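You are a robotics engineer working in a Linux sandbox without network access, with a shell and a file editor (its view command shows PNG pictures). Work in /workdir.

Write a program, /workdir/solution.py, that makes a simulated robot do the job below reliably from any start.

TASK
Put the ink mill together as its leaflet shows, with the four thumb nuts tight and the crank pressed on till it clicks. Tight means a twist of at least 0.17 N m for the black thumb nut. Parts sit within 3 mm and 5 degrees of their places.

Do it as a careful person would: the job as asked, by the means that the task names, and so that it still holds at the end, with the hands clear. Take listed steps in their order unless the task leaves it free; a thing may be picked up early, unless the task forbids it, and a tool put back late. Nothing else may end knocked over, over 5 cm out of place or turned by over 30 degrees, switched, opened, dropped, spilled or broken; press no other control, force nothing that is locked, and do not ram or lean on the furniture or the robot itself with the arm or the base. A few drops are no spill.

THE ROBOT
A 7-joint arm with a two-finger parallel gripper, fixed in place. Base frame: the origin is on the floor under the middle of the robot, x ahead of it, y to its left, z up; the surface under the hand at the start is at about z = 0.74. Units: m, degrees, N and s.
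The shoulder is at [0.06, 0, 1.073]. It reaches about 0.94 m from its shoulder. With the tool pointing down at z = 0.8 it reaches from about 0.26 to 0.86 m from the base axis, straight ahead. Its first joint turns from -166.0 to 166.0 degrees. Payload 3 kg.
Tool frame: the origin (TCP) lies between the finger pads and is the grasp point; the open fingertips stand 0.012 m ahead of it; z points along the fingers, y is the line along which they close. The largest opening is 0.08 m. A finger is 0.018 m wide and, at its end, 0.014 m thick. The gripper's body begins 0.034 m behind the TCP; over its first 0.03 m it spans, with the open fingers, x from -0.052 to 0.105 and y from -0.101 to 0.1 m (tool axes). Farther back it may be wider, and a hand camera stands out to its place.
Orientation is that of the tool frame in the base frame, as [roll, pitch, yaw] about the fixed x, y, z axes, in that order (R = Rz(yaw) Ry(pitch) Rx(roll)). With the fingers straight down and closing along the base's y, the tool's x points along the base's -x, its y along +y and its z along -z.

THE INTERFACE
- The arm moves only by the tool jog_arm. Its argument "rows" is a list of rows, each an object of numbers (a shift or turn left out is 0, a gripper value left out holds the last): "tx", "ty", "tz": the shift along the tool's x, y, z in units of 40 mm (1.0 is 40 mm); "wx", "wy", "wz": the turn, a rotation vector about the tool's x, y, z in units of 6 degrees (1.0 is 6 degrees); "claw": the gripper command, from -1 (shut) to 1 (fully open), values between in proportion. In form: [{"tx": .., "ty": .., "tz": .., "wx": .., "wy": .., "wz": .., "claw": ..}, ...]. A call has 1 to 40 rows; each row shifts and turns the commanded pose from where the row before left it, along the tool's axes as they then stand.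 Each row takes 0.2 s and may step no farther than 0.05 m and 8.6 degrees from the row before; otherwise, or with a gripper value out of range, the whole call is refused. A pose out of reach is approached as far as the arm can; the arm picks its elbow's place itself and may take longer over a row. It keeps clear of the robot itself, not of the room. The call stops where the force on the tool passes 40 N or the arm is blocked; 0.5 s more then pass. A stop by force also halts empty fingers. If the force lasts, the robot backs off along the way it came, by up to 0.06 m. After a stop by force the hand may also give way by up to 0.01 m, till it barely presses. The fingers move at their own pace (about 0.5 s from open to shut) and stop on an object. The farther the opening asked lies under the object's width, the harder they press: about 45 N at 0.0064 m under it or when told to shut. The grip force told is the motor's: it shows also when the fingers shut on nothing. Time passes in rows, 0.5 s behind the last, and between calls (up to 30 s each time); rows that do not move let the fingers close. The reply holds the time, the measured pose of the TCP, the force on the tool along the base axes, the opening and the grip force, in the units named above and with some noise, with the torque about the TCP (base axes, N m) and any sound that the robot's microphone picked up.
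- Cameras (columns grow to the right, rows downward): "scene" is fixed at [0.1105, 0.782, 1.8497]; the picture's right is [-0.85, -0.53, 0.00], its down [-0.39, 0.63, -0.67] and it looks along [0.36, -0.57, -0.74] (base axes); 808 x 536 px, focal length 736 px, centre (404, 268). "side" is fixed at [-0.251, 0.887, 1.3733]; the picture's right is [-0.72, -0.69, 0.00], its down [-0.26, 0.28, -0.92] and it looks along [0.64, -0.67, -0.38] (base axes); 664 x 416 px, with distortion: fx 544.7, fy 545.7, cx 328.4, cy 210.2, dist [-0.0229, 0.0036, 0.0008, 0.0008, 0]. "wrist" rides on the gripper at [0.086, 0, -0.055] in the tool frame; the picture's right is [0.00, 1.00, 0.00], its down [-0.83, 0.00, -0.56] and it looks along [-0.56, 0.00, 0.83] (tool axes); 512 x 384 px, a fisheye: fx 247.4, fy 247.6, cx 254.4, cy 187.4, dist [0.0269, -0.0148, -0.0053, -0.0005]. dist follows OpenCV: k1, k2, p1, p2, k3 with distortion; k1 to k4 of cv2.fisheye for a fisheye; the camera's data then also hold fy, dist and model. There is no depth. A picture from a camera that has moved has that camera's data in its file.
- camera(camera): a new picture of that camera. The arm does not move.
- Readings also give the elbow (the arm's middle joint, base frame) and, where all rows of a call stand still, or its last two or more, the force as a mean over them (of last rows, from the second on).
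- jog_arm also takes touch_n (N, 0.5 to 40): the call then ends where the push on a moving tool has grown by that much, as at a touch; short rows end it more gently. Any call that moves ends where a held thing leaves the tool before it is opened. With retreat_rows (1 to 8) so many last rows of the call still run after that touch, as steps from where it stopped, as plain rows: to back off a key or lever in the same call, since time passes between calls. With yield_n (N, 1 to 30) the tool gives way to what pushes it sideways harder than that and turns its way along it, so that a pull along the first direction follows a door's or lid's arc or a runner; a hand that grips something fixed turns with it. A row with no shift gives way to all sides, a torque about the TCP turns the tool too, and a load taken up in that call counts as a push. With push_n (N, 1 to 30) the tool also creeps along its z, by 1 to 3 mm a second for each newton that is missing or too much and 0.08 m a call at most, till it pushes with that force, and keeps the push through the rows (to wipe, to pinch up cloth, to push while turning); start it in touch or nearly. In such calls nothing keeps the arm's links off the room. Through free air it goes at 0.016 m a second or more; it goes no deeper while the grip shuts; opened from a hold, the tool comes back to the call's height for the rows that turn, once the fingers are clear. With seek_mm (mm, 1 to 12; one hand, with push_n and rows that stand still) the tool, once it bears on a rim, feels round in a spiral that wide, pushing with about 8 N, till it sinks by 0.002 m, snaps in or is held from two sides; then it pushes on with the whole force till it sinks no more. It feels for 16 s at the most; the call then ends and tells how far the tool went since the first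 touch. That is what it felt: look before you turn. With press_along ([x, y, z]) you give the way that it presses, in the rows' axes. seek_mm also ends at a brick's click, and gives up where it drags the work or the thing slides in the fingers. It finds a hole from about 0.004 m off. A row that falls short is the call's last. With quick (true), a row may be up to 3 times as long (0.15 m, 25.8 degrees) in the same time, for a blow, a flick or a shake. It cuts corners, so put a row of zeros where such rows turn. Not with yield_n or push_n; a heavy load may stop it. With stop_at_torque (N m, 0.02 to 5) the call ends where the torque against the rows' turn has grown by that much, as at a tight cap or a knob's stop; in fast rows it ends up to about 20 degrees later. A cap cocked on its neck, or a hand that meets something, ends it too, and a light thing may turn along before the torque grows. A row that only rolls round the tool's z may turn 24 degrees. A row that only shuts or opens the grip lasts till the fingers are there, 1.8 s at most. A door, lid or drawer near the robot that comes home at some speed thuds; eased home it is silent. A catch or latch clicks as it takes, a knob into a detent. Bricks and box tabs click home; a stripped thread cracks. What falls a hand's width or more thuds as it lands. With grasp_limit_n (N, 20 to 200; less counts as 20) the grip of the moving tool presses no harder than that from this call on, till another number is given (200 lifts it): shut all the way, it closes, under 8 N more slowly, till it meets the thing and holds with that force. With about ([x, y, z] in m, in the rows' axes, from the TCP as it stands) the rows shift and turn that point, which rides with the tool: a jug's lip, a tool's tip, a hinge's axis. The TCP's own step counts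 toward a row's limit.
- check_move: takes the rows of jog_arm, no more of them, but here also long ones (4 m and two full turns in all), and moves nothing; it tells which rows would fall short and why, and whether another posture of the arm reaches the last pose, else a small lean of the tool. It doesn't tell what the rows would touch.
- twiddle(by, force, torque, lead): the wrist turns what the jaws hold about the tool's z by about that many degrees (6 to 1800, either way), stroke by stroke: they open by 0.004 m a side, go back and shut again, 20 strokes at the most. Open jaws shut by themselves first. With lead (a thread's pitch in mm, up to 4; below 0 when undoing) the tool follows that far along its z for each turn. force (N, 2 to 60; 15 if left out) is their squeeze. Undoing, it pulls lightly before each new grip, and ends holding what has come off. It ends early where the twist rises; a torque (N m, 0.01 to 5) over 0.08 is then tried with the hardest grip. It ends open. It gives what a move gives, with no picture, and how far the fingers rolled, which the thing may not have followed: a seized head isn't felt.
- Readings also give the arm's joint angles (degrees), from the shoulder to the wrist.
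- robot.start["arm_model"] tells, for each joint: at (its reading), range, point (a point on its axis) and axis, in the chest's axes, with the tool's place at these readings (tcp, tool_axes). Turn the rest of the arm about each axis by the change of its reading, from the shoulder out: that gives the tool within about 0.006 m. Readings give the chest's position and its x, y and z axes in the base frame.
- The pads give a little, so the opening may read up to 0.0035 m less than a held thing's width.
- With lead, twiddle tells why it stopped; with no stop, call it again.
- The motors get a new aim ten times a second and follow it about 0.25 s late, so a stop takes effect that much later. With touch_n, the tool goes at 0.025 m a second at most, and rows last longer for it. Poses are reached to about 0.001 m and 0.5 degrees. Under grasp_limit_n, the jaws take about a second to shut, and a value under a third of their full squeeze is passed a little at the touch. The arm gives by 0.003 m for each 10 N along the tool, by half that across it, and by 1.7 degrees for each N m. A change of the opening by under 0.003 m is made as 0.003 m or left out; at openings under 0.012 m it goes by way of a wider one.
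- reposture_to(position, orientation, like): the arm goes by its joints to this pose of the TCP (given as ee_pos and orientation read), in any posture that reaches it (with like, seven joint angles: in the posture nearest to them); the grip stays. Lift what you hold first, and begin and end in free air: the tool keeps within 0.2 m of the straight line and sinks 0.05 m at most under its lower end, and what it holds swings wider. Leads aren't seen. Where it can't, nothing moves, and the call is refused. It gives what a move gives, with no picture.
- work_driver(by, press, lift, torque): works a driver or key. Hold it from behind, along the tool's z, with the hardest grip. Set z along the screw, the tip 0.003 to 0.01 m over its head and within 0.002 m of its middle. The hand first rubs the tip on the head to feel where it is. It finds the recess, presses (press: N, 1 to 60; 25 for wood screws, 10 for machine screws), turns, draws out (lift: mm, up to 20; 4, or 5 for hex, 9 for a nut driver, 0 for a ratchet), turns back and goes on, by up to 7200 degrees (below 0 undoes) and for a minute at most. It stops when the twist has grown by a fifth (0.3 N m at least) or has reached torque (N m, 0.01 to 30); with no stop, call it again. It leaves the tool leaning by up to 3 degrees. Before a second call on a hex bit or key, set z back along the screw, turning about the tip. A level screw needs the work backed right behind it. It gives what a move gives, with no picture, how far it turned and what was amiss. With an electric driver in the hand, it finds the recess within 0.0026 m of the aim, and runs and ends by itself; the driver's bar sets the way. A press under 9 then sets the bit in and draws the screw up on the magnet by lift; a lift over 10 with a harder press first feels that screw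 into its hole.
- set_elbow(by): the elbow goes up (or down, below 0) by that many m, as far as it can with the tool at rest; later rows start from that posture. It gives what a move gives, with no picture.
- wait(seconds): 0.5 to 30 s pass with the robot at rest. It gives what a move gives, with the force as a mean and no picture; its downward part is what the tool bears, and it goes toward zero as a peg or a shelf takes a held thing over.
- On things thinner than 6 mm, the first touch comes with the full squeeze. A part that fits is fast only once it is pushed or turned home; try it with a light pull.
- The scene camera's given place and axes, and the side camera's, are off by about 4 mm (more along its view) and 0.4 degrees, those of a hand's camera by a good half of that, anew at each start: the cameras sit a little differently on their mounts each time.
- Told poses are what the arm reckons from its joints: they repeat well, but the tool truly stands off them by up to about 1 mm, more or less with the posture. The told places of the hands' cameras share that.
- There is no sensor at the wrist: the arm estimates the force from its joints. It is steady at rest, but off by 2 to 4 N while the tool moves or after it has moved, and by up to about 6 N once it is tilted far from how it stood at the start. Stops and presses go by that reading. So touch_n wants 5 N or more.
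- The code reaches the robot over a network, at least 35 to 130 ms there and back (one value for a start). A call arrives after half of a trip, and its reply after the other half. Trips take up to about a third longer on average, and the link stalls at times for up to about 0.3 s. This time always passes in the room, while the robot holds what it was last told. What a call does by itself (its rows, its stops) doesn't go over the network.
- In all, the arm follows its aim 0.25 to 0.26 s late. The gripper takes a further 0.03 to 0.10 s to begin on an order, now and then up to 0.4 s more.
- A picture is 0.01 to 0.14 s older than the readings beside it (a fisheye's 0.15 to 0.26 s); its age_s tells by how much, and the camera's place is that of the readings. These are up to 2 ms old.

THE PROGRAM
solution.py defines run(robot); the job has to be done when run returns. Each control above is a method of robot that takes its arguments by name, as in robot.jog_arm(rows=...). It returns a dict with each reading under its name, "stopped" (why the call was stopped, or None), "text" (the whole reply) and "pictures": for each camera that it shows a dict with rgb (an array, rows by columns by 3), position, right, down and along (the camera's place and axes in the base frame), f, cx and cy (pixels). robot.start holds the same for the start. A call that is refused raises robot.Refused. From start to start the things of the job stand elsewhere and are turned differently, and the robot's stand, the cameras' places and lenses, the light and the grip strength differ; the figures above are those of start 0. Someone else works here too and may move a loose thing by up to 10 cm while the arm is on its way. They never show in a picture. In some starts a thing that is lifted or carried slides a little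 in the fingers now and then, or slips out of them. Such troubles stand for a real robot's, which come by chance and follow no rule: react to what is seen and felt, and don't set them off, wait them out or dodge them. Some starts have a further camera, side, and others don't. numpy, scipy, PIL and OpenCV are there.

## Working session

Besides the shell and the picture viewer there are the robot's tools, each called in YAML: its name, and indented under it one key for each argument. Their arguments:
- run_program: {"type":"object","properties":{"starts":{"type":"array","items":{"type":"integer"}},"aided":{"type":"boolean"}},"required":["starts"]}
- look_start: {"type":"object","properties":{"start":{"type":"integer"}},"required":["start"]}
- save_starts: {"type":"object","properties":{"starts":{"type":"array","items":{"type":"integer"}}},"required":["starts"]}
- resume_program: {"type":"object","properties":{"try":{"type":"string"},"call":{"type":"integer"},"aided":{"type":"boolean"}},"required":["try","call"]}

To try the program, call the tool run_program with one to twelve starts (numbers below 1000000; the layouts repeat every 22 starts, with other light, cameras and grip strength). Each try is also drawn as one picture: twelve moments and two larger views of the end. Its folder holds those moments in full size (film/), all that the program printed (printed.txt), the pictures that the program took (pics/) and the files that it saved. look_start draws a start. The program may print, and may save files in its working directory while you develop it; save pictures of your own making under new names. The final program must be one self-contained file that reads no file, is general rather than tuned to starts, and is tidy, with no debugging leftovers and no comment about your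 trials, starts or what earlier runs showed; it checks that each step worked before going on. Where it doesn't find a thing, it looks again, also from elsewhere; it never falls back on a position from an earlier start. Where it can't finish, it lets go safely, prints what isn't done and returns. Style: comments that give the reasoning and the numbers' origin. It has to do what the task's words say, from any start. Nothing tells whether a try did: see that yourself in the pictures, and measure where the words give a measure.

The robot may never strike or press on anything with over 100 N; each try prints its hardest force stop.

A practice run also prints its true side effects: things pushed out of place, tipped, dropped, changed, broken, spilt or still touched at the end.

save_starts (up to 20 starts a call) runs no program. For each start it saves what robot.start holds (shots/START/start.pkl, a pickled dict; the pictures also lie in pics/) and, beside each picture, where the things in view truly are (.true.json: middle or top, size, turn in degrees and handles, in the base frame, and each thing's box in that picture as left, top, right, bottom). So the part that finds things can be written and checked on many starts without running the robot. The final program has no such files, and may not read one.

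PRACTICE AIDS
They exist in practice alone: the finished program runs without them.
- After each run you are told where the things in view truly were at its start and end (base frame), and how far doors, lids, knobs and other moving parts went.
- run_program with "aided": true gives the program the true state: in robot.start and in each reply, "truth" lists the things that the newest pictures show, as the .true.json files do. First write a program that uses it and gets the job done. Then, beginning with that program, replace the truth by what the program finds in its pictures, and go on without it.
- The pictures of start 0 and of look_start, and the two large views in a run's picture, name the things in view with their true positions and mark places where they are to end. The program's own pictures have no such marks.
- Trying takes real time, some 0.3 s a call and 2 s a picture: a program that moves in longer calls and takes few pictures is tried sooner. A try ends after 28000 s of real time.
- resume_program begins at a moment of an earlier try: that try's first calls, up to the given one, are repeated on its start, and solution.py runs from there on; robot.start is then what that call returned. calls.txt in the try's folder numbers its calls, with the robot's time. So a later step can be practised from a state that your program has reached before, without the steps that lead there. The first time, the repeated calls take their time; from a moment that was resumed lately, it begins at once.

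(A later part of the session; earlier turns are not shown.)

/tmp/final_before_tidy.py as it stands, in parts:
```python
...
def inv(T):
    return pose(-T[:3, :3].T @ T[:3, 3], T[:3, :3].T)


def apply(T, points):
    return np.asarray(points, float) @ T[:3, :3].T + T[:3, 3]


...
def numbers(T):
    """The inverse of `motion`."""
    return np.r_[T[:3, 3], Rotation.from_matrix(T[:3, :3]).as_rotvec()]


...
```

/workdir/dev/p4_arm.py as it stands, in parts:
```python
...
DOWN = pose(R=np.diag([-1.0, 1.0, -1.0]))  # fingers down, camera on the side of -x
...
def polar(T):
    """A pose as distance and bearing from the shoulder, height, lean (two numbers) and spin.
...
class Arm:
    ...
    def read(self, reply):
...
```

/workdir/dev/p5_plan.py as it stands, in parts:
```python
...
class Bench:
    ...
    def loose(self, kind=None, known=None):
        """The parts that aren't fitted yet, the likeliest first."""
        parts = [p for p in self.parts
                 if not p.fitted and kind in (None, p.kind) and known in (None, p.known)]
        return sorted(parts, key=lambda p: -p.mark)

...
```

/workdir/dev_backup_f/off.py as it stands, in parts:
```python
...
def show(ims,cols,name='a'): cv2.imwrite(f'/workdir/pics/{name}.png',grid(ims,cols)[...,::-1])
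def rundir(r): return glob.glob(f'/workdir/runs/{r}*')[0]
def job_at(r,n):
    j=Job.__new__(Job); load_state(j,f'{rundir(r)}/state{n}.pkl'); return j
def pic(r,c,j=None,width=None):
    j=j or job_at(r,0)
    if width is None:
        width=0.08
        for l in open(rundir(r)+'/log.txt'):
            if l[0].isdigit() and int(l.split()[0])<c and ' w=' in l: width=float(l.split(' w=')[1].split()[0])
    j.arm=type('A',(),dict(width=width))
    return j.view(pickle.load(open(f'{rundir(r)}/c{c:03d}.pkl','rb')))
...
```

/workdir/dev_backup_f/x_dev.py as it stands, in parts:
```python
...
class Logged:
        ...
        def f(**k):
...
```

run_program:
  starts: [78,79,80,81,82,83,84,85,86,87,88,94]

```text
start 78: the program ran to its end; ended at 1470 s after 922 calls; force stops 0; side effects: none; picture: runs/030_start78/film.png
truly, at the start (base frame, m): blue catch dish middle [0.851, -0.298, 0.748], turned -120.0 degrees; brass bearing block middle [0.638, -0.022, 0.751], turned -80.0 degrees; brass bearing block middle [0.428, 0.364, 0.751], turned 128.0 degrees; brass bearing block middle [0.465, 0.235, 0.751], turned -59.0 degrees; brass bearing block middle [0.829, -0.085, 0.751], turned -147.0 degrees; brass bearing block middle [0.586, 0.32, 0.751], turned -85.0 degrees; brass bearing block middle [0.651, 0.217, 0.751], turned 10.0 degrees; white roller middle [0.634, -0.128, 0.764], turned 172.0 degrees; white roller middle [0.756, -0.145, 0.764], turned 172.0 degrees; grey drive roller middle [0.691, -0.144, 0.764], turned -9.0 degrees; cap bar middle [0.494, 0.131, 0.751], turned -94.0 degrees; cap bar middle [0.642, 0.48, 0.751], turned -55.0 degrees; copper hopper middle [0.709, 0.284, 0.758], turned -86.0 degrees; red gear guard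 middle [0.618, -0.299, 0.777], turned -95.0 degrees; black thumb nut middle [0.408, 0.185, 0.748], turned 89.0 degrees; black thumb nut middle [0.736, 0.399, 0.748], turned 69.0 degrees
truly, at the end (base frame, m): blue catch dish middle [0.629, 0.081, 0.76], turned 91.0 degrees; brass bearing block middle [0.63, 0.134, 0.797], turned 90.0 degrees; brass bearing block middle [0.704, 0.026, 0.797], turned 90.0 degrees; brass bearing block middle [0.667, 0.026, 0.797], turned 90.0 degrees; brass bearing block middle [0.667, 0.134, 0.797], turned -90.0 degrees; brass bearing block middle [0.63, 0.026, 0.797], turned 90.0 degrees; brass bearing block middle [0.704, 0.135, 0.797], turned -90.0 degrees; white roller middle [0.63, 0.087, 0.802], turned -180.0 degrees; white roller middle [0.704, 0.089, 0.802], turned -180.0 degrees; grey drive roller middle [0.667, 0.081, 0.802], turned -180.0 degrees; cap bar middle [0.667, 0.135, 0.819], turned -90.0 degrees; cap bar middle [0.667, 0.027, 0.819], turned -90.0 degrees; copper hopper middle [0.686, 0.08, 0.839], turned -90.0 degrees; red gear guard middle [0.667, 0.159, 0.79], turned -90.0 degrees; black thumb nut middle [0.601, 0.026, 0.829], turned 85.0 degrees; black thumb nut middle [0.601, 0.134, 0.829], turned -170.0 degrees

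start 79: the program ran to its end; ended at 1277 s after 766 calls; force stops 0; side effects: none; picture: runs/030_start79/film.png
truly, at the start (base frame, m): blue catch dish middle [0.546, -0.34, 0.748], turned 140.0 degrees; brass bearing block middle [0.506, -0.231, 0.751], turned -7.0 degrees; brass bearing block middle [0.705, 0.161, 0.751], turned 39.0 degrees; brass bearing block middle [0.589, 0.021, 0.751], turned -141.0 degrees; brass bearing block middle [0.575, 0.255, 0.751], turned -35.0 degrees; brass bearing block middle [0.416, 0.233, 0.751], turned -173.0 degrees; brass bearing block middle [0.793, -0.173, 0.751], turned 116.0 degrees; white roller middle [0.668, -0.333, 0.764], turned -167.0 degrees; white roller middle [0.789, -0.305, 0.764], turned -167.0 degrees; grey drive roller middle [0.727, -0.327, 0.764], turned 12.0 degrees; cap bar middle [0.661, 0.065, 0.751], turned -179.0 degrees; cap bar middle [0.457, 0.084, 0.751], turned -99.0 degrees; copper hopper middle [0.783, 0.094, 0.758], turned -86.0 degrees; red gear guard middle [0.797, -0.485, 0.777], turned -123.0 degrees; black thumb nut middle [0.799, -0.074, 0.748], turned -94.0 degrees; black thumb nut middle [0.473, -0.021, 0.748], turned 142.0 degrees
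truly, at the end (base frame, m): blue catch dish middle [0.63, -0.12, 0.76], turned -90.0 degrees; brass bearing block middle [0.704, -0.174, 0.797], turned 90.0 degrees; brass bearing block middle [0.667, -0.174, 0.797], turned -90.0 degrees; brass bearing block middle [0.63, -0.174, 0.797], turned -90.0 degrees; brass bearing block middle [0.63, -0.066, 0.797], turned -90.0 degrees; brass bearing block middle [0.667, -0.066, 0.797], turned 90.0 degrees; brass bearing block middle [0.704, -0.066, 0.797], turned 90.0 degrees; white roller middle [0.705, -0.112, 0.802], turned -180.0 degrees; white roller middle [0.63, -0.113, 0.802], turned -180.0 degrees; grey drive roller middle [0.667, -0.119, 0.802], turned -180.0 degrees; cap bar middle [0.666, -0.066, 0.819], turned -90.0 degrees; cap bar middle [0.668, -0.175, 0.819], turned 90.0 degrees; copper hopper middle [0.686, -0.12, 0.839], turned -90.0 degrees; red gear guard middle [0.667, -0.042, 0.79], turned -90.0 degrees; black thumb nut middle [0.601, -0.066, 0.829], turned -107.0 degrees; black thumb nut middle [0.601, -0.174, 0.829], turned -174.0 degrees

start 80: the program ran to its end; ended at 1486 s after 910 calls; force stops 0; side effects: none; picture: runs/030_start80/film.png
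truly, at the start (base frame, m): blue catch dish middle [0.472, 0.241, 0.748], turned 87.0 degrees; brass bearing block middle [0.393, 0.321, 0.751], turned 164.0 degrees; brass bearing block middle [0.283, 0.675, 0.751], turned 95.0 degrees; brass bearing block middle [0.234, 0.352, 0.751], turned -178.0 degrees; brass bearing block middle [0.258, 0.451, 0.751], turned -4.0 degrees; brass bearing block middle [0.462, 0.763, 0.751], turned 119.0 degrees; brass bearing block middle [0.491, 0.598, 0.751], turned 34.0 degrees; white roller middle [0.69, 0.314, 0.764], turned -145.0 degrees; white roller middle [0.793, 0.384, 0.764], turned -145.0 degrees; grey drive roller middle [0.743, 0.341, 0.764], turned 34.0 degrees; cap bar middle [0.393, 0.608, 0.751], turned 53.0 degrees; cap bar middle [0.418, 0.451, 0.751], turned 36.0 degrees; copper hopper middle [0.39, 0.793, 0.758], turned 58.0 degrees; red gear guard middle [0.762, 0.14, 0.777], turned -34.0 degrees; black thumb nut middle [0.454, 0.516, 0.748], turned -103.0 degrees; black thumb nut middle [0.247, 0.578, 0.748], turned -128.0 degrees
truly, at the end (base frame, m): blue catch dish middle [0.529, 0.431, 0.76], turned -45.0 degrees; brass bearing block middle [0.595, 0.419, 0.797], turned 135.0 degrees; brass bearing block middle [0.518, 0.496, 0.797], turned 135.0 degrees; brass bearing block middle [0.544, 0.522, 0.797], turned 135.0 degrees; brass bearing block middle [0.621, 0.445, 0.797], turned -45.0 degrees; brass bearing block middle [0.492, 0.469, 0.797], turned 136.0 degrees; brass bearing block middle [0.569, 0.393, 0.797], turned -45.0 degrees; white roller middle [0.576, 0.489, 0.802], turned -135.0 degrees; white roller middle [0.526, 0.435, 0.802], turned -135.0 degrees; grey drive roller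 middle [0.556, 0.458, 0.802], turned -135.0 degrees; cap bar middle [0.594, 0.419, 0.819], turned -45.0 degrees; cap bar middle [0.518, 0.496, 0.819], turned -45.0 degrees; copper hopper middle [0.569, 0.471, 0.839], turned -45.0 degrees; red gear guard middle [0.501, 0.513, 0.79], turned -45.0 degrees; black thumb nut middle [0.641, 0.466, 0.829], turned -129.0 degrees; black thumb nut middle [0.548, 0.373, 0.829], turned 163.0 degrees

start 81: the program ran to its end; ended at 1439 s after 968 calls; force stops 0; side effects: none; picture: runs/030_start81/film.png
truly, at the start (base frame, m): blue catch dish middle [0.583, 0.109, 0.748], turned 170.0 degrees; brass bearing block middle [0.595, 0.231, 0.751], turned 36.0 degrees; brass bearing block middle [0.492, 0.245, 0.751], turned 84.0 degrees; brass bearing block middle [0.288, 0.533, 0.751], turned 61.0 degrees; brass bearing block middle [0.572, 0.274, 0.751], turned -1.0 degrees; brass bearing block middle [0.435, 0.525, 0.751], turned 3.0 degrees; brass bearing block middle [0.719, 0.458, 0.751], turned 99.0 degrees; white roller middle [0.704, 0.265, 0.764], turned -125.0 degrees; white roller middle [0.776, 0.365, 0.764], turned -125.0 degrees; grey drive roller middle [0.745, 0.308, 0.764], turned 54.0 degrees; cap bar middle [0.383, 0.502, 0.751], turned 40.0 degrees; cap bar middle [0.469, 0.582, 0.751], turned 59.0 degrees; copper hopper middle [0.506, 0.701, 0.758], turned -48.0 degrees; red gear guard middle [0.927, 0.24, 0.777], turned -14.0 degrees; black thumb nut middle [0.283, 0.68, 0.748], turned -39.0 degrees; black thumb nut middle [0.22, 0.474, 0.748], turned -127.0 degrees
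truly, at the end (base frame, m): blue catch dish middle [0.566, 0.397, 0.76], turned 136.0 degrees; brass bearing block middle [0.579, 0.486, 0.797], turned -45.0 degrees; brass bearing block middle [0.604, 0.358, 0.797], turned 135.0 degrees; brass bearing block middle [0.656, 0.41, 0.797], turned -45.0 degrees; brass bearing block middle [0.553, 0.46, 0.797], turned 135.0 degrees; brass bearing block middle [0.63, 0.384, 0.797], turned -45.0 degrees; brass bearing block middle [0.528, 0.434, 0.797], turned 135.0 degrees; white roller middle [0.561, 0.402, 0.802], turned -135.0 degrees; white roller middle [0.612, 0.454, 0.802], turned -135.0 degrees; grey drive roller middle [0.591, 0.422, 0.802], turned -135.0 degrees; cap bar middle [0.631, 0.384, 0.819], turned -45.0 degrees; cap bar middle [0.554, 0.46, 0.819], turned -45.0 degrees; copper hopper middle [0.605, 0.435, 0.839], turned 135.0 degrees; red gear guard middle [0.537, 0.478, 0.789], turned -45.0 degrees; black thumb nut middle [0.507, 0.414, 0.829], turned 71.0 degrees; black thumb nut middle [0.583, 0.337, 0.829], turned -8.0 degrees

start 82: the program ran to its end; ended at 1376 s after 927 calls; force stops 0; side effects: none; picture: runs/030_start82/film.png
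truly, at the start (base frame, m): blue catch dish middle [0.047, -0.54, 0.748], turned 174.0 degrees; brass bearing block middle [0.404, -0.687, 0.751], turned -93.0 degrees; brass bearing block middle [0.391, -0.399, 0.751], turned -147.0 degrees; brass bearing block middle [0.701, -0.231, 0.751], turned 134.0 degrees; brass bearing block middle [0.38, -0.247, 0.751], turned -18.0 degrees; brass bearing block middle [0.586, -0.299, 0.751], turned 175.0 degrees; brass bearing block middle [0.556, -0.338, 0.751], turned 72.0 degrees; white roller middle [0.208, -0.665, 0.764], turned 141.0 degrees; white roller middle [0.303, -0.744, 0.764], turned 141.0 degrees; grey drive roller middle [0.249, -0.709, 0.764], turned -40.0 degrees; cap bar middle [0.272, -0.401, 0.751], turned -3.0 degrees; cap bar middle [0.565, -0.396, 0.751], turned -50.0 degrees; copper hopper middle [0.705, -0.462, 0.758], turned -101.0 degrees; red gear guard middle [0.148, -0.838, 0.777], turned -138.0 degrees; black thumb nut middle [0.436, -0.214, 0.748], turned 22.0 degrees; black thumb nut middle [0.483, -0.128, 0.748], turned 139.0 degrees
truly, at the end (base frame, m): blue catch dish middle [0.36, -0.531, 0.76], turned 45.0 degrees; brass bearing block middle [0.399, -0.492, 0.797], turned -135.0 degrees; brass bearing block middle [0.323, -0.569, 0.797], turned -135.0 degrees; brass bearing block middle [0.425, -0.518, 0.797], turned 45.0 degrees; brass bearing block middle [0.375, -0.621, 0.797], turned 44.0 degrees; brass bearing block middle [0.349, -0.595, 0.797], turned -135.0 degrees; brass bearing block middle [0.451, -0.544, 0.797], turned 45.0 degrees; white roller middle [0.419, -0.577, 0.802], turned 135.0 degrees; white roller middle [0.367, -0.525, 0.802], turned 135.0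 degrees; grey drive roller middle [0.387, -0.556, 0.802], turned 135.0 degrees; cap bar middle [0.349, -0.594, 0.819], turned 45.0 degrees; cap bar middle [0.425, -0.518, 0.819], turned -135.0 degrees; copper hopper middle [0.4, -0.569, 0.839], turned 45.0 degrees; red gear guard middle [0.442, -0.501, 0.79], turned -135.0 degrees; black thumb nut middle [0.302, -0.548, 0.829], turned 28.0 degrees; black thumb nut middle [0.472, -0.565, 0.829], turned 26.0 degrees

start 83: the program ran to its end; ended at 1214 s after 791 calls; force stops 0; side effects: none; picture: runs/030_start83/film.png
truly, at the start (base frame, m): blue catch dish middle [0.677, 0.093, 0.748], turned 120.0 degrees; brass bearing block middle [0.488, 0.422, 0.751], turned 105.0 degrees; brass bearing block middle [0.636, 0.178, 0.751], turned -30.0 degrees; brass bearing block middle [0.474, 0.705, 0.751], turned -17.0 degrees; brass bearing block middle [0.303, 0.411, 0.751], turned 38.0 degrees; brass bearing block middle [0.534, 0.233, 0.751], turned 148.0 degrees; brass bearing block middle [0.468, 0.496, 0.751], turned -157.0 degrees; white roller middle [0.754, 0.229, 0.764], turned -126.0 degrees; white roller middle [0.829, 0.328, 0.764], turned -126.0 degrees; grey drive roller middle [0.796, 0.272, 0.764], turned 53.0 degrees; cap bar middle [0.45, 0.771, 0.751], turned 114.0 degrees; cap bar middle [0.387, 0.563, 0.751], turned -32.0 degrees; copper hopper middle [0.568, 0.569, 0.758], turned 80.0 degrees; red gear guard middle [0.926, 0.191, 0.777], turned -21.0 degrees; black thumb nut middle [0.275, 0.615, 0.748], turned 110.0 degrees; black thumb nut middle [0.456, 0.641, 0.748], turned 47.0 degrees
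truly, at the end (base frame, m): blue catch dish middle [0.601, 0.361, 0.76], turned 135.0 degrees; brass bearing block middle [0.563, 0.399, 0.797], turned 135.0 degrees; brass bearing block middle [0.665, 0.349, 0.797], turned -45.0 degrees; brass bearing block middle [0.589, 0.425, 0.797], turned -45.0 degrees; brass bearing block middle [0.639, 0.323, 0.797], turned -45.0 degrees; brass bearing block middle [0.615, 0.452, 0.797], turned 135.0 degrees; brass bearing block middle [0.691, 0.375, 0.797], turned 134.0 degrees; white roller middle [0.648, 0.419, 0.802], turned -135.0 degrees; white roller middle [0.596, 0.366, 0.802], turned -135.0 degrees; grey drive roller middle [0.627, 0.386, 0.802], turned -135.0 degrees; cap bar middle [0.589, 0.424, 0.819], turned 135.0 degrees; cap bar middle [0.665, 0.349, 0.819], turned -45.0 degrees; copper hopper middle [0.64, 0.4, 0.84], turned 135.0 degrees; red gear guard middle [0.572, 0.442, 0.789], turned -45.0 degrees; black thumb nut middle [0.712, 0.395, 0.829], turned -70.0 degrees; black thumb nut middle [0.636, 0.472, 0.829], turned 88.0 degrees

start 84: the program ran to its end; ended at 1247 s after 756 calls; force stops 0; side effects: none; picture: runs/030_start84/film.png
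truly, at the start (base frame, m): blue catch dish middle [0.628, -0.673, 0.748], turned -45.0 degrees; brass bearing block middle [0.62, 0.053, 0.751], turned -46.0 degrees; brass bearing block middle [0.648, 0.106, 0.751], turned -48.0 degrees; brass bearing block middle [0.843, 0.124, 0.751], turned 110.0 degrees; brass bearing block middle [0.365, -0.098, 0.751], turned 67.0 degrees; brass bearing block middle [0.671, -0.002, 0.751], turned 168.0 degrees; brass bearing block middle [0.571, 0.176, 0.751], turned 23.0 degrees; white roller middle [0.601, -0.395, 0.764], turned 159.0 degrees; white roller middle [0.717, -0.44, 0.764], turned 159.0 degrees; grey drive roller middle [0.654, -0.424, 0.764], turned -22.0 degrees; cap bar middle [0.445, -0.306, 0.751], turned 126.0 degrees; cap bar middle [0.569, -0.018, 0.751], turned -176.0 degrees; copper hopper middle [0.741, -0.015, 0.758], turned -89.0 degrees; red gear guard middle [0.74, -0.549, 0.777], turned -96.0 degrees; black thumb nut middle [0.629, -0.072, 0.748], turned 149.0 degrees; black thumb nut middle [0.402, -0.027, 0.748], turned 35.0 degrees
truly, at the end (base frame, m): blue catch dish middle [0.63, -0.221, 0.76], turned -90.0 degrees; brass bearing block middle [0.704, -0.166, 0.797], turned -90.0 degrees; brass bearing block middle [0.667, -0.166, 0.797], turned -90.0 degrees; brass bearing block middle [0.63, -0.166, 0.797], turned 90.0 degrees; brass bearing block middle [0.704, -0.274, 0.797], turned 90.0 degrees; brass bearing block middle [0.63, -0.274, 0.797], turned 90.0 degrees; brass bearing block middle [0.667, -0.274, 0.797], turned -90.0 degrees; white roller middle [0.63, -0.212, 0.802], turned 180.0 degrees; white roller middle [0.705, -0.211, 0.802], turned -180.0 degrees; grey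 drive roller middle [0.667, -0.219, 0.802], turned -180.0 degrees; cap bar middle [0.666, -0.165, 0.819], turned 90.0 degrees; cap bar middle [0.668, -0.274, 0.819], turned -90.0 degrees; copper hopper middle [0.686, -0.22, 0.839], turned 90.0 degrees; red gear guard middle [0.667, -0.142, 0.79], turned -90.0 degrees; black thumb nut middle [0.733, -0.274, 0.829], turned -165.0 degrees; black thumb nut middle [0.601, -0.274, 0.829], turned -65.0 degrees

start 85: the program ran to its end; ended at 1060 s after 613 calls; force stops 0; side effects: none; picture: runs/030_start85/film.png
truly, at the start (base frame, m): blue catch dish middle [0.382, 0.352, 0.748], turned -115.0 degrees; brass bearing block middle [0.527, 0.275, 0.751], turned -3.0 degrees; brass bearing block middle [0.51, 0.316, 0.751], turned -24.0 degrees; brass bearing block middle [0.302, 0.549, 0.751], turned 53.0 degrees; brass bearing block middle [0.344, 0.568, 0.751], turned -83.0 degrees; brass bearing block middle [0.299, 0.467, 0.751], turned -41.0 degrees; brass bearing block middle [0.327, 0.722, 0.751], turned -115.0 degrees; white roller middle [0.714, 0.3, 0.764], turned -127.0 degrees; white roller middle [0.79, 0.398, 0.764], turned -127.0 degrees; grey drive roller middle [0.756, 0.342, 0.764], turned 52.0 degrees; cap bar middle [0.395, 0.592, 0.751], turned 42.0 degrees; cap bar middle [0.246, 0.682, 0.751], turned -121.0 degrees; copper hopper middle [0.474, 0.707, 0.758], turned 114.0 degrees; red gear guard middle [0.799, 0.172, 0.777], turned -39.0 degrees; black thumb nut middle [0.378, 0.455, 0.748], turned 166.0 degrees; black thumb nut middle [0.351, 0.807, 0.748], turned -1.0 degrees
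truly, at the end (base frame, m): blue catch dish middle [0.529, 0.431, 0.76], turned 135.0 degrees; brass bearing block middle [0.621, 0.445, 0.797], turned -45.0 degrees; brass bearing block middle [0.492, 0.47, 0.797], turned -45.0 degrees; brass bearing block middle [0.568, 0.393, 0.797], turned -45.0 degrees; brass bearing block middle [0.594, 0.419, 0.797], turned -45.0 degrees; brass bearing block middle [0.545, 0.522, 0.797], turned -46.0 degrees; brass bearing block middle [0.518, 0.496, 0.797], turned 135.0 degrees; white roller middle [0.579, 0.488, 0.802], turned -135.0 degrees; white roller middle [0.525, 0.437, 0.802], turned -135.0 degrees; grey drive roller middle [0.556, 0.457, 0.802], turned 45.0 degrees; cap bar middle [0.518, 0.496, 0.819], turned 135.0 degrees; cap bar middle [0.596, 0.42, 0.819], turned 135.0 degrees; copper hopper middle [0.474, 0.707, 0.758], turned 114.0 degrees; red gear guard middle [0.799, 0.172, 0.777], turned -39.0 degrees; black thumb nut middle [0.565, 0.542, 0.829], turned -155.0 degrees; black thumb nut middle [0.641, 0.466, 0.829], turned -145.0 degrees
Stopped (thumb nut: the hand can't get at it). Not fitted: thumb nut, hopper, guard, crank

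start 86: the program ran to its end; ended at 1354 s after 875 calls; force stops 4, the hardest at 40 N; side effects: none; picture: runs/030_start86/film.png
truly, at the start (base frame, m): blue catch dish middle [0.455, -0.162, 0.748], turned 142.0 degrees; brass bearing block middle [0.555, -0.274, 0.751], turned 18.0 degrees; brass bearing block middle [0.81, -0.241, 0.751], turned 72.0 degrees; brass bearing block middle [0.383, -0.008, 0.751], turned -143.0 degrees; brass bearing block middle [0.542, -0.173, 0.751], turned -100.0 degrees; brass bearing block middle [0.564, 0.226, 0.751], turned 45.0 degrees; brass bearing block middle [0.636, 0.033, 0.751], turned -151.0 degrees; white roller middle [0.659, -0.416, 0.764], turned -180.0 degrees; white roller middle [0.783, -0.417, 0.764], turned -180.0 degrees; grey drive roller middle [0.719, -0.424, 0.764], turned -1.0 degrees; cap bar middle [0.688, -0.028, 0.751], turned 1.0 degrees; cap bar middle [0.721, -0.003, 0.751], turned -1.0 degrees; copper hopper middle [0.772, 0.021, 0.758], turned -93.0 degrees; red gear guard middle [0.627, -0.597, 0.777], turned -101.0 degrees; black thumb nut middle [0.507, 0.013, 0.748], turned 176.0 degrees; black thumb nut middle [0.741, 0.128, 0.748], turned 164.0 degrees
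truly, at the end (base frame, m): blue catch dish middle [0.63, -0.221, 0.76], turned -90.0 degrees; brass bearing block middle [0.63, -0.166, 0.797], turned -90.0 degrees; brass bearing block middle [0.63, -0.274, 0.797], turned 90.0 degrees; brass bearing block middle [0.704, -0.274, 0.797], turned -90.0 degrees; brass bearing block middle [0.704, -0.166, 0.797], turned 90.0 degrees; brass bearing block middle [0.667, -0.166, 0.797], turned -90.0 degrees; brass bearing block middle [0.667, -0.274, 0.797], turned 90.0 degrees; white roller middle [0.704, -0.212, 0.802], turned 180.0 degrees; white roller middle [0.63, -0.212, 0.802], turned -180.0 degrees; grey drive roller middle [0.666, -0.219, 0.802], turned 180.0 degrees; cap bar middle [0.667, -0.166, 0.819], turned -89.0 degrees; cap bar middle [0.667, -0.274, 0.819], turned -90.0 degrees; copper hopper middle [0.685, -0.219, 0.839], turned 90.0 degrees; red gear guard middle [0.667, -0.142, 0.789], turned -90.0 degrees; black thumb nut middle [0.601, -0.274, 0.829], turned -135.0 degrees; black thumb nut middle [0.733, -0.166, 0.829], turned 142.0 degrees

start 87: the program ran to its end; ended at 1220 s after 759 calls; force stops 0; side effects: none; picture: runs/030_start87/film.png
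truly, at the start (base frame, m): blue catch dish middle [0.419, -0.276, 0.748], turned -112.0 degrees; brass bearing block middle [0.848, 0.081, 0.751], turned 57.0 degrees; brass bearing block middle [0.786, -0.292, 0.751], turned 160.0 degrees; brass bearing block middle [0.69, 0.154, 0.751], turned -169.0 degrees; brass bearing block middle [0.517, -0.075, 0.751], turned 14.0 degrees; brass bearing block middle [0.424, 0.066, 0.751], turned -131.0 degrees; brass bearing block middle [0.563, -0.049, 0.751], turned 67.0 degrees; white roller middle [0.632, -0.42, 0.764], turned -179.0 degrees; white roller middle [0.756, -0.419, 0.764], turned -179.0 degrees; grey drive roller middle [0.691, -0.427, 0.764], turned 0.0 degrees; cap bar middle [0.496, -0.176, 0.751], turned 94.0 degrees; cap bar middle [0.658, -0.012, 0.751], turned -44.0 degrees; copper hopper middle [0.788, 0.002, 0.758], turned -90.0 degrees; red gear guard middle [0.702, -0.605, 0.777], turned -65.0 degrees; black thumb nut middle [0.652, 0.163, 0.748], turned 177.0 degrees; black thumb nut middle [0.543, -0.226, 0.748], turned -101.0 degrees
truly, at the end (base frame, m): blue catch dish middle [0.63, -0.219, 0.76], turned -90.0 degrees; brass bearing block middle [0.704, -0.165, 0.797], turned 90.0 degrees; brass bearing block middle [0.63, -0.165, 0.797], turned 90.0 degrees; brass bearing block middle [0.667, -0.165, 0.797], turned 90.0 degrees; brass bearing block middle [0.63, -0.274, 0.797], turned -90.0 degrees; brass bearing block middle [0.704, -0.273, 0.797], turned -90.0 degrees; brass bearing block middle [0.667, -0.274, 0.797], turned 90.0 degrees; white roller middle [0.704, -0.211, 0.802], turned 180.0 degrees; white roller middle [0.63, -0.213, 0.802], turned 180.0 degrees; grey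 drive roller middle [0.666, -0.219, 0.802], turned -180.0 degrees; cap bar middle [0.667, -0.165, 0.819], turned 90.0 degrees; cap bar middle [0.666, -0.273, 0.819], turned 90.0 degrees; copper hopper middle [0.686, -0.22, 0.839], turned -90.0 degrees; red gear guard middle [0.667, -0.141, 0.79], turned -90.0 degrees; black thumb nut middle [0.601, -0.166, 0.829], turned 75.0 degrees; black thumb nut middle [0.601, -0.274, 0.829], turned -156.0 degrees

start 88: the program ran to its end; ended at 1260 s after 793 calls; force stops 0; side effects: none; picture: runs/030_start88/film.png
truly, at the start (base frame, m): blue catch dish middle [0.429, -0.026, 0.748], turned 94.0 degrees; brass bearing block middle [0.57, 0.304, 0.751], turned 136.0 degrees; brass bearing block middle [0.548, 0.218, 0.751], turned -97.0 degrees; brass bearing block middle [0.805, 0.072, 0.751], turned -39.0 degrees; brass bearing block middle [0.804, -0.085, 0.751], turned -58.0 degrees; brass bearing block middle [0.712, 0.382, 0.751], turned 174.0 degrees; brass bearing block middle [0.503, 0.331, 0.751], turned -12.0 degrees; white roller middle [0.679, -0.223, 0.764], turned 180.0 degrees; white roller middle [0.803, -0.225, 0.764], turned 180.0 degrees; grey drive roller middle [0.739, -0.232, 0.764], turned -1.0 degrees; cap bar middle [0.432, 0.198, 0.751], turned 50.0 degrees; cap bar middle [0.763, 0.221, 0.751], turned -35.0 degrees; copper hopper middle [0.905, 0.253, 0.758], turned 4.0 degrees; red gear guard middle [0.706, -0.366, 0.777], turned -92.0 degrees; black thumb nut middle [0.612, 0.143, 0.748], turned -144.0 degrees; black thumb nut middle [0.803, 0.342, 0.748], turned -76.0 degrees
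truly, at the end (base frame, m): blue catch dish middle [0.63, -0.02, 0.76], turned 90.0 degrees; brass bearing block middle [0.704, 0.035, 0.797], turned 90.0 degrees; brass bearing block middle [0.704, -0.073, 0.797], turned -90.0 degrees; brass bearing block middle [0.63, 0.034, 0.797], turned 91.0 degrees; brass bearing block middle [0.667, 0.035, 0.797], turned -90.0 degrees; brass bearing block middle [0.667, -0.074, 0.797], turned 90.0 degrees; brass bearing block middle [0.63, -0.074, 0.797], turned -90.0 degrees; white roller middle [0.705, -0.011, 0.802], turned -180.0 degrees; white roller middle [0.63, -0.013, 0.802], turned -180.0 degrees; grey drive roller middle [0.667, -0.019, 0.802], turned -180.0 degrees; cap bar middle [0.668, -0.073, 0.819], turned 90.0 degrees; cap bar middle [0.668, 0.034, 0.819], turned -90.0 degrees; copper hopper middle [0.686, -0.019, 0.839], turned 90.0 degrees; red gear guard middle [0.667, 0.059, 0.79], turned -90.0 degrees; black thumb nut middle [0.601, -0.074, 0.829], turned 120.0 degrees; black thumb nut middle [0.601, 0.034, 0.829], turned 71.0 degrees

start 94: the program ran to its end; ended at 1454 s after 894 calls; force stops 0; side effects: none; picture: runs/030_start94/film.png
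truly, at the start (base frame, m): blue catch dish middle [0.467, -0.242, 0.748], turned 144.0 degrees; brass bearing block middle [0.574, -0.229, 0.751], turned -32.0 degrees; brass bearing block middle [0.78, -0.02, 0.751], turned 103.0 degrees; brass bearing block middle [0.772, 0.083, 0.751], turned -141.0 degrees; brass bearing block middle [0.386, 0.091, 0.751], turned -41.0 degrees; brass bearing block middle [0.506, 0.133, 0.751], turned 136.0 degrees; brass bearing block middle [0.518, -0.107, 0.751], turned -67.0 degrees; white roller middle [0.644, -0.318, 0.764], turned -162.0 degrees; white roller middle [0.762, -0.28, 0.764], turned -162.0 degrees; grey drive roller middle [0.703, -0.307, 0.764], turned 18.0 degrees; cap bar middle [0.518, -0.015, 0.751], turned -60.0 degrees; cap bar middle [0.638, 0.139, 0.751], turned 0.0 degrees; copper hopper middle [0.714, 0.274, 0.758], turned 100.0 degrees; red gear guard middle [0.694, -0.454, 0.777], turned -110.0 degrees; black thumb nut middle [0.526, 0.309, 0.748], turned 17.0 degrees; black thumb nut middle [0.626, 0.35, 0.748], turned -41.0 degrees
truly, at the end (base frame, m): blue catch dish middle [0.63, -0.12, 0.76], turned 89.0 degrees; brass bearing block middle [0.704, -0.065, 0.797], turned 90.0 degrees; brass bearing block middle [0.63, -0.174, 0.797], turned 90.0 degrees; brass bearing block middle [0.667, -0.065, 0.797], turned -90.0 degrees; brass bearing block middle [0.667, -0.174, 0.797], turned -90.0 degrees; brass bearing block middle [0.704, -0.173, 0.797], turned 90.0 degrees; brass bearing block middle [0.63, -0.066, 0.797], turned -90.0 degrees; white roller middle [0.704, -0.111, 0.802], turned -180.0 degrees; white roller middle [0.63, -0.113, 0.802], turned -180.0 degrees; grey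 drive roller middle [0.667, -0.119, 0.802], turned -180.0 degrees; cap bar middle [0.667, -0.065, 0.819], turned -90.0 degrees; cap bar middle [0.667, -0.174, 0.819], turned 90.0 degrees; copper hopper middle [0.685, -0.12, 0.839], turned -90.0 degrees; red gear guard middle [0.667, -0.041, 0.79], turned -90.0 degrees; black thumb nut middle [0.733, -0.174, 0.829], turned -51.0 degrees; black thumb nut middle [0.601, -0.066, 0.829], turned -19.0 degrees
```

```bash
cd /workdir/dev; python rep.py 030 | cut -c1-170 | grep -v -E "heard: snap|or slid| take " | head -70; grep -n "======== step 15" ../runs/030_start85/log.txt; sed -n '/======== step 15/,$p' ../runs/030_start85/log.txt | grep '^#' | cut -c1-170 | head -50
```

```text
== 030_start78 step 18 calls 922 t 1469.9  cal0.729 12:0.26 13:0.15 13:0.23 14:0.12 14:0.18 15:0.18 
   0/49 studied dish 0.682 0.517 [-0.00518 0.0074 1]
   6/182 studied bearing block 0.894 0.251 [0.00367 -0.00238 1]
   16/863 MISS it isn't where it was
   16/865 found hopper 0.885 [0.0706 0.282 -0.000219] 0
   16/869 studied hopper 0.887 0 [-1.09e-10 5.41e-10 1]
   16/869 TROUBLE it isn't where it was
== 030_start79 step 18 calls 766 t 1276.8  cal0.77 12:0.34 13:0.31 14:0.33 15:0.28 
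   2/55 found thumb nut 0.372 [0.00281 0.322 -0.000398] 0
   5/104 found thumb nut 0.909 [-0.00607 0.328 -0.000405] 0
   11/225 in hand 0.0133 0.561 [-0.7 -0.1 0.2 | -0.0 -0.0 0.2]
   15/552 MISS the hand can't get at it
   15/554 found thumb nut 0.979 [0.132 0.047 -6.65e-05] 0
   15/558 studied thumb nut 0.713 0 [-1.63e-12 5.2e-12 1]
   15/558 TROUBLE the hand can't get at it
   15/573 in hand 0.0232 0.55 [-0.4 -0.3 0.1 | -0.1 -0.0 0.1]
   15/582 studied thumb nut 0.95 0.109 [-0.00156 0.00107 1]
== 030_start80 step 18 calls 910 t 1485.6  cal0.678 12:0.24 13:0.28 14:0.27 15:0.18 
   4/96 TROUBLE it has slid in the fingers
   4/105 studied bearing block 0.776 0.481 [-0.00697 -0.00467 1]
   5/127 studied bearing block 0.848 0 [-1.47e-11 6.83e-11 1]
   5/129 found thumb nut 0.961 [-0.133 0.303 -0.000222] 0
   5/129 found cap bar 0.944 [-0.00979 0.222 -0.000144] 0
   6/154 found thumb nut 0.956 [-0.126 0.374 -0.000258] 0
   6/154 found hopper 0.673 [0.114 0.353 0.000741] 0
   6/154 found bearing block 0.626 [0.148 0.282 9.38e-05] 0
   6/154 found drive roller 0.558 [0.0512 -0.214 0.0238] 0
   6/154 found drive roller 0.388 [-0.0254 0.65 0.018] 0
   6/158 studied bearing block 0.692 0 [-8.69e-12 8.89e-12 1]
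   ... 28
== 030_start81 step 18 calls 968 t 1438.7  cal0.778 12:0.24 13:0.34 14:0.30 15:0.04 15:0.35 
   5/112 gone thumb nut 0.402 (0.00892) [0.0862 -0.133 0.000187]
   8/166 in hand 0.0559 0.585 [-0.4 0.2 1.2 | -0.2 -0.0 -0.2]
   18/956 in hand 0.017 0.586 [-0.1 0.2 -0.0 | -0.2 0.0 -0.2]
== 030_start82 step 18 calls 927 t 1376.0  cal0.787 12:0.23 13:0.07 13:0.24 14:0.23 15:0.13 15:0.15 15:0.13 15:0.24 
   9/203 gone thumb nut 0.345 (0) [0.066 -0.142 0.000326]
   18/914 in hand 0.0173 0.573 [0.8 -0.5 -0.7 | -0.2 0.1 -0.2]
== 030_start83 step 18 calls 791 t 1214.5  cal0.723 12:0.22 13:0.18 14:0.16 14:0.22 15:0.19 
   6/130: stopped in row 5: the held thing left the tool
   6/131 MISS it slipped out of the fingers
   6/133 found bearing block 0.729 [-0.0744 0.122 -0.000121] 0
   6/137 studied bearing block 0.889 0 [4.02e-11 1.52e-11 1]
   6/137 TROUBLE it slipped out of the fingers
   11/232 seated 0.586 12.1 (0.889 1) [-0.6 -1.2 12.1 | 2.1 -1.4 -1.5] PROUD
   11/236 seated 0.502 11.1 (0.947 0.99) [-0.5 -2.1 11.1 | -0.7 -4.5 -0.2] PROUD
   11/241 TROUBLE it doesn't go in
   11/255 seated 0.782 2.3 (0.851 0.945) [-2.0 -0.1 2.3 | 0.2 0.3 -0.4] PROUD
   ... 16
== 030_start84 step 18 calls 756 t 1247.2  cal0.683 12:0.26 13:0.28 14:0.31 15:0.28 
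   0/31 found drive roller 0.64 [-0.0104 -0.205 0.0238] 0
   0/31 found crank 0.61 [-0.199 -0.18 0.0072] 0
   0/47 studied dish 0.639 0 [2.21e-10 1.96e-10 1]
   6/149 studied bearing block 0.696 0 [4.03e-11 5.83e-11 1]
   8/193 gone bearing block 0.344 (0.491) [-0.0842 -0.157 0.000102]
   14/470 in hand 0.0231 0.515 [0.5 0.0 0.0 | -0.0 -0.0 0.0]
   15/574 in hand 0.0238 0.526 [0.4 0.0 -0.1 | -0.1 -0.0 0.0]
   15/575: heard: thud / stopped in row 10: the held thing left the tool
   15/575 MISS it slipped out of the fingers
   15/577 found thumb nut 0.821 [-0.285 0.203 -8.2e-05] 0
   ... 21
== 030_start85 step 15 calls 613 t 1059.6  cal0.768 12:0.19 13:0.25 14:0.24 Stopped (thumb nut: the hand can't get at it). Not fitted: thumb nut, hopper, guard, crank
   14/433: stopped in row 5: the held thing left the tool
   14/434 MISS it slipped out of the fingers
   14/436 found thumb nut 0.808 [0.165 0.12 0.0115] 90
   14/436 found thumb nut 0.392 [0.113 -0.0671 0.0118] 90
   14/440 studied thumb nut 0.687 90 [-3.02e-15 1 -1.41e-11]
   14/440 TROUBLE it slipped out of the fingers
   14/464 studied thumb nut 0.906 0.314 [-0.00451 0.00311 1]
   15/568 MISS the hand can't get at it
   15/570 found thumb nut 0.54 [0.167 0.111 -0.000159] 0
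863:# ======== step 15 call 568 cpu 73.8
# ======== step 15 call 568 cpu 73.8
# MISS the hand can't get at it
# found thumb nut 0.54 [0.167 0.111 -0.000159] 0
# found thumb nut 0.277 [0.11 -0.0848 0.00501] 19.6
# identify ((0.177 0) (0.347 0) (0.491 90) (0.27 46.5))
# picture s574study0
# picture s574study1
# studied thumb nut 0.491 90 [-8.13e-14 1 -7.44e-12]
# identify ((0 90) (0 90))
# picture s578study0
# picture s578study1
# studied thumb nut 0 90 [2.1e-14 1 5.61e-12]
# found thumb nut 0.521 [0.167 0.12 0.0115] 90
# found thumb nut 0.23 [0.0859 -0.0779 0.0118] 90
# identify ((0.631 90) (0.458 90) (0.683 90))
# picture s594study0
# picture s594study1
# studied thumb nut 0.683 90 [6.75e-14 1 3e-12]
# TROUBLE the hand can't get at it
# MISS the hand can't get at it
# found thumb nut 0.856 [0.165 0.12 0.0115] 90
# found thumb nut 0.295 [0.112 -0.0885 0.00447] 46.5
# found thumb nut 0.233 [0.132 0.215 -0.000303] 0
# identify ((0.683 90) (0.533 90) (0.619 90))
# picture s600study0
# picture s600study1
# studied thumb nut 0.683 90 [-1.96e-14 1 3.25e-11]
# TROUBLE the hand can't get at it
# MISS the hand can't get at it
# found thumb nut 0.863 [0.166 0.12 0.0115] 90
# found thumb nut 0.318 [0.109 -0.0779 0.00878] 16.2
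# found thumb nut 0.206 [0.121 0.22 0.0114] 90
# identify ((0.713 90) (0.471 90) (0.65 90))
# picture s606study0
# picture s606study1
# studied thumb nut 0.713 90 [-6.37e-14 1 2.5e-11]
# TROUBLE the hand can't get at it
# MISS the hand can't get at it
# found thumb nut 0.852 [0.166 0.12 0.0115] 90
# found thumb nut 0.437 [0.105 -0.0896 0.0157] 98.8
# found thumb nut 0.239 [0.118 0.216 0.0102] 75.9
# identify ((0.711 90) (0.424 90) (0.682 90))
# picture s612study0
# picture s612study1
# studied thumb nut 0.711 90 [2.73e-14 1 2.2e-11]
# TROUBLE the hand can't get at it
```

```bash
cd /workdir/dev && sed -n '/======== step 14/,/studied thumb nut 0.906/p' ../runs/030_start85/log.txt | cut -c1-190 | head -34; cat > t.py <<'E'
exec(open('off.py').read())
r='030_start85'; j=job_at(r,15)
import glob
cs=[int(f[-7:-4]) for f in sorted(glob.glob(rundir(r)+'/c*.pkl'))]; print([c for c in cs if c>425])
b=j.bench; print('leaflet',numbers(inv(b.frame.T)@b.leaflet.T).round(3))
for p in b.loose(): print(p.kind.name,round(p.mark,2),p.known,apply(inv(b.frame.T),p.T[:3,3]).round(3),polar(p.T@DOWN)[:2].round(3))
show([pic(r,c,j).rgb for c in (436,596,598,600)],2)
E
python t.py
```

```text
# ======== step 14 call 425 cpu 55.9
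426 jog_arm ((rows 23)) t=698.6 p=[0.5479, 0.6144, 0.8135] F=[0.0, 0.6, 0.2] M=[-0.06, 0.21, 0.23] w=0.0394 g=0.2 e=0.06 q=[40, 66, 24, 55, -34, 63, -173] 
427 camera
# close look thumb nut 0.933 [-0.1 2.0 0.0 | -0.0 0.0 -0.0]
# picture s427near
428 jog_arm ((rows 32)) t=707.6 p=[0.5484, 0.6176, 0.8136] F=[-0.3, 0.2, 0.5] M=[0.02, 0.23, 0.29] w=0.0394 g=0.1 e=0.02 q=[53, 64, 1, 56, -10, 59, -2] 
429 camera
# close look thumb nut 0.929 [-2.0 -2.9 -0.0 | 0.0 -0.0 -0.0]
# picture s429near
# take 3.64 True 0.0234 0.032 [0.783 51.7 0.762 -15.8 -2.28 8.18] skew 16 [3.81e-10 5.55e-14 22.2]
430 jog_arm ((rows 3)) t=710.8 p=[0.5443, 0.615, 0.8076] F=[-0.2, -0.2, -0.4] M=[0.06, 0.18, 0.07] w=0.0324 g=0.1 e=0.03 q=[57, 64, -4, 58, -15, 58, 3] 
431 jog_arm ((rows 10) (touch_n 6)) t=713.4 p=[0.5453, 0.6141, 0.7618] F=[1.2, 0.9, 1.2] M=[-0.16, 0.38, 0.45] w=0.0324 g=0.0 e=0.02 q=[57, 70, -4, 54, -15, 56, 4] 
432 jog_arm ((rows 1)) t=714.3 p=[0.5457, 0.6145, 0.7639] F=[1.4, 0.6, 4.3] M=[-0.12, 0.33, 0.3] w=0.0226 g=35.8 e=0.02 q=[57, 69, -4, 54, -15, 56, 4] mean force: [1.18, 0.6, 3.47]
# gripped 0.0226 [-0.3 -1.4 -1.6 | -0.0 0.1 -0.0]
433 jog_arm ((rows 5)) t=715.8 p=[0.5454, 0.6146, 0.8015] F=[1.0, 0.3, -0.5] M=[-0.09, 0.22, 0.16] w=0.0 g=25.4 e=0.02 q=[58, 64, -6, 58, -13, 57, 2] stopped in row 5: the held thing left th
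434 camera
# MISS it slipped out of the fingers
435 jog_arm ((rows 10)) t=718.6 p=[0.5375, 0.6042, 0.9502] F=[0.1, 0.4, -1.4] M=[-0.27, 0.14, 0.26] w=0.08 g=0.2 e=0.00 q=[51, 49, 2, 61, -1, 69, 0] 
436 camera
# found thumb nut 0.808 [0.165 0.12 0.0115] 90
# found thumb nut 0.392 [0.113 -0.0671 0.0118] 90
# found thumb nut 0.229 [0.131 0.214 -0.000302] 0
437 jog_arm ((rows 19)) t=725.3 p=[0.5214, 0.613, 0.8133] F=[0.0, 1.4, 0.7] M=[-0.44, 0.14, 0.17] w=0.08 g=0.1 e=0.02 q=[60, 60, -12, 64, 12, 57, 90] 
438 camera
439 jog_arm ((rows 24)) t=730.9 p=[0.5609, 0.5893, 0.8139] F=[0.1, 1.0, -0.7] M=[-0.18, 0.19, 0.08] w=0.08 g=0.0 e=0.01 q=[46, 61, 6, 61, -6, 58, -25] 
440 camera
# identify ((0.687 90) (0.473 90) (0.643 90))
# picture s440study0
# picture s440study1
# studied thumb nut 0.687 90 [-3.02e-15 1 -1.41e-11]
# TROUBLE it slipped out of the fingers
# survey 6.22 0
441 jog_arm ((rows 22)) t=737.9 p=[0.3208, 0.7234, 0.9497] F=[-0.2, 1.2, -0.2] M=[-0.45, 0.01, 0.04] w=0.08 g=0.0 e=0.01 q=[76, 49, -9, 62, 7, 69, 87] 
442 camera
[427, 429, 434, 436, 438, 440, 442, 444, 446, 448, 450, 455, 457, 462, 464, 466, 471, 473, 568, 570, 572, 574, 576, 578, 580, 582, 584, 586, 588, 590, 592, 594, 596, 598, 600, 602, 604, 606, 608, 610, 612]
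leaflet [ 0.18  0.01 -0.   -0.   -0.    0.02]
hopper 0.75 True [ 0.12  0.24 -0.  ] [ 0.82 59.71]
guard 0.69 False [-0.03 -0.37  0.  ] [ 0.76 13.11]
thumb nut 0.69 True [0.17 0.12 0.01] [ 0.84 51.29]
crank 0.69 True [ 0.12 -0.1   0.01] [ 0.81 35.63]
thumb nut 0.39 False [ 0.11 -0.07  0.01] [ 0.79 38.14]
```

View /workdir/pics/a.png

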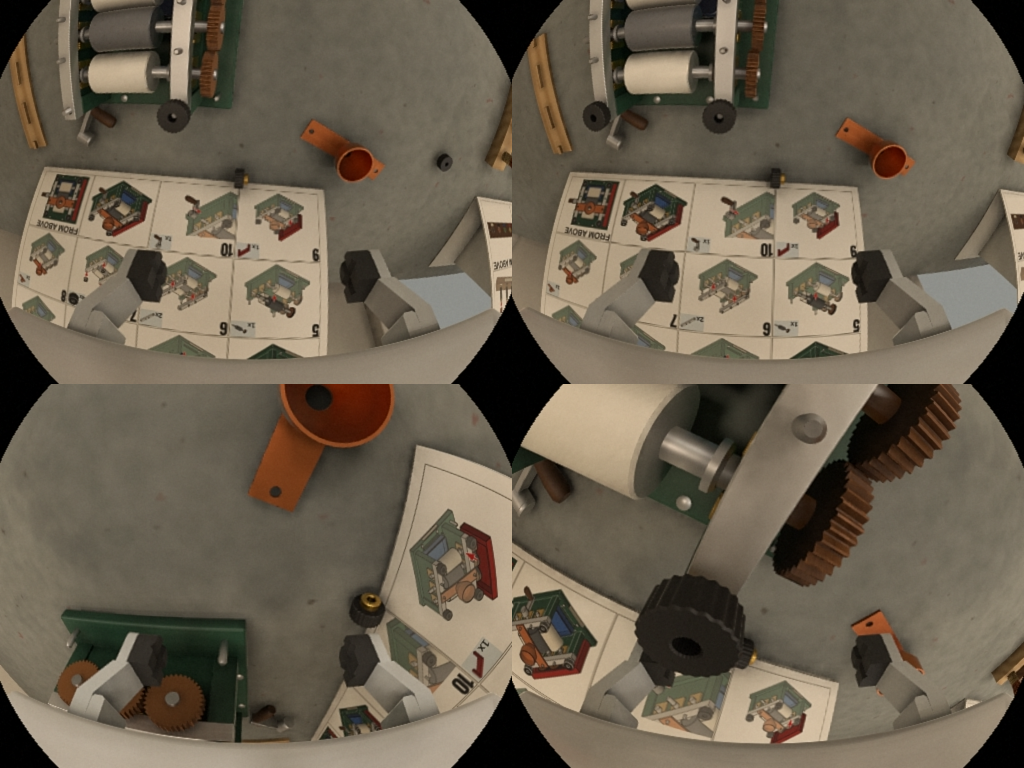

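```bash
cd /workdir/dev && python - <<'E'
import glob,re,collections
import numpy as np
rows=[]
kinds=['dish']+['block']*6+['roller']*2+['drive']+['bar']*2+['nut']*4+['hopper','guard','crank']
for f in sorted(glob.glob('/workdir/runs/0[23][0269]_*/log.txt')):
    L=open(f).read().splitlines(); step=None; cur=None
    for i,l in enumerate(L):
        if l.startswith('# ======== step'): step=int(l.split()[3]); cur=None
        if l.startswith('# take'):
            m=re.match(r'# take (\S+) (\S+) (\S+) (\S+) \[(.*?)\] skew (\S+) \[(.*?)\]',l)
            cur=dict(run=f.split('/')[3],step=step,kind=kinds[step],cost=float(m[1]),direct=m[2],w=float(m[3]),pol=[float(a) for a in m[5].split()],skew=float(m[6]),ih=[float(a) for a in m[7].split()],slip=False,held=False,line=i)
            rows.append(cur)
        if cur and l.startswith('# gripped'): cur['gw']=float(l.split()[2])
        if cur and "don't get hold" in l: cur['nohold']=True
        if cur and l.startswith('# MISS it slipped'): cur['slip']=True; cur['after']=sum(x[0].isdigit() for x in L[cur['line']:i])
rows=[r for r in rows if not r.get('nohold')]
T=collections.defaultdict(lambda:[0,0])
for r in rows:
    k=(r['kind'],'skew' if r['skew']>3 else 'square'); T[k][0]+=1; T[k][1]+=r['slip']
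for k in sorted(T): print(k,T[k])
for r in rows:
    if r['kind']=='nut' and (r['skew']>3 or r['ih'][2]>18 or r['slip']): print(r['run'],r['step'],r['direct'],round(r['skew']),np.round(r['ih'],1),r['pol'][0],r['gw'],'SLIP %d'%r['after'] if r['slip'] else '')
E
```

```text
Traceback (most recent call last):
  File "<stdin>", line 11, in <module>
ValueError: could not convert string to float: '|'
```

```bash
cd /workdir/dev && cat > slips.py <<'E'
import glob,re,collections
import numpy as np
rows=[]
kinds=['dish']+['block']*6+['roller']*2+['drive']+['bar']*2+['nut']*4+['hopper','guard','crank']
fl=lambda s:[float(a) for a in s.replace('|','').split()]
for f in sorted(glob.glob('/workdir/runs/02[0269]_*/log.txt')+glob.glob('/workdir/runs/03*/log.txt')):
    L=open(f).read().splitlines(); step=None; cur=None
    for i,l in enumerate(L):
        if l.startswith('# ======== step'): step=int(l.split()[3]); cur=None
        if l.startswith('# take'):
            m=re.match(r'# take (\S+) (\S+) (\S+) (\S+) \[(.*?)\] skew (\S+) \[(.*?)\]',l)
            cur=dict(run=f.split('/')[3],step=step,kind=kinds[step],cost=float(m[1]),direct=m[2],w=float(m[3]),pol=fl(m[5]),skew=float(m[6]),ih=fl(m[7]),slip=False,held=False,line=i)
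            rows.append(cur)
        if cur and l.startswith('# gripped'): cur['gw']=float(l.split()[2])
        if cur and "don't get hold" in l: cur['nohold']=True
        if cur and l.startswith('# MISS it slipped'): cur['slip']=True; cur['after']=sum(x[0].isdigit() for x in L[cur['line']:i])
rows=[r for r in rows if not r.get('nohold')]
T=collections.defaultdict(lambda:[0,0])
for r in rows:
    k=(r['kind'],'skew' if r['skew']>3 else 'square'); T[k][0]+=1; T[k][1]+=r['slip']
for k in sorted(T): print(k,T[k])
for r in rows:
    if r['kind']=='nut' and (r['skew']>3 or r['ih'][2]>18 or r['slip']): print(r['run'],r['step'],r['direct'],round(r['skew']),np.round(r['ih'],1),r['pol'][0],r['gw'],'SLIP %d'%r['after'] if r['slip'] else '')
E
python slips.py
```

```text
('bar', 'skew') [2, 0]
('bar', 'square') [126, 6]
('block', 'skew') [75, 0]
('block', 'square') [316, 9]
('crank', 'skew') [4, 0]
('crank', 'square') [52, 0]
('dish', 'skew') [2, 1]
('dish', 'square') [65, 1]
('drive', 'square') [59, 0]
('guard', 'skew') [40, 3]
('guard', 'square') [52, 2]
('hopper', 'skew') [5, 0]
('hopper', 'square') [57, 1]
('nut', 'skew') [15, 2]
('nut', 'square') [239, 1]
('roller', 'square') [118, 0]
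020_start28 14 True 0 [ 0.   0.  14.5] 0.4 0.0229 SLIP 6
020_start35 15 False 4 [-2.5  0.  21.3] 0.743 0.0231 
020_start36 15 False 8 [-7.2  0.  20. ] 0.65 0.0227 
020_start41 14 True 8 [-0.   0.  18.7] 0.784 0.0229 
020_start41 15 False 8 [ 7.2  0.  20. ] 0.851 0.0221 
022_start44 15 True 8 [-0.   0.  18.7] 0.817 0.0226 
026_start54 15 True 8 [ 0.   0.  18.6] 0.796 0.0224 
026_start57 15 False 4 [-2.5  0.  21.3] 0.742 0.023 
026_start63 14 True 8 [-0.   0.  18.7] 0.783 0.0226 
026_start63 15 False 8 [ 5.   0.  20.3] 0.847 0.023 
029_start66 15 True 8 [ 0.   0.  18.7] 0.817 0.0232 
029_start76 15 True 8 [ 0.   0.  18.7] 0.798 0.0226 
030_start79 15 False 8 [ 2.5 -0.  19.8] 0.74 0.0232 
030_start84 15 True 16 [-0.  -0.  22.5] 0.263 0.0238 SLIP 6
030_start85 14 True 16 [ 0.   0.  22.2] 0.783 0.0226 SLIP 5
030_start88 15 True 8 [ 0.   0.  18.6] 0.816 0.023 
```

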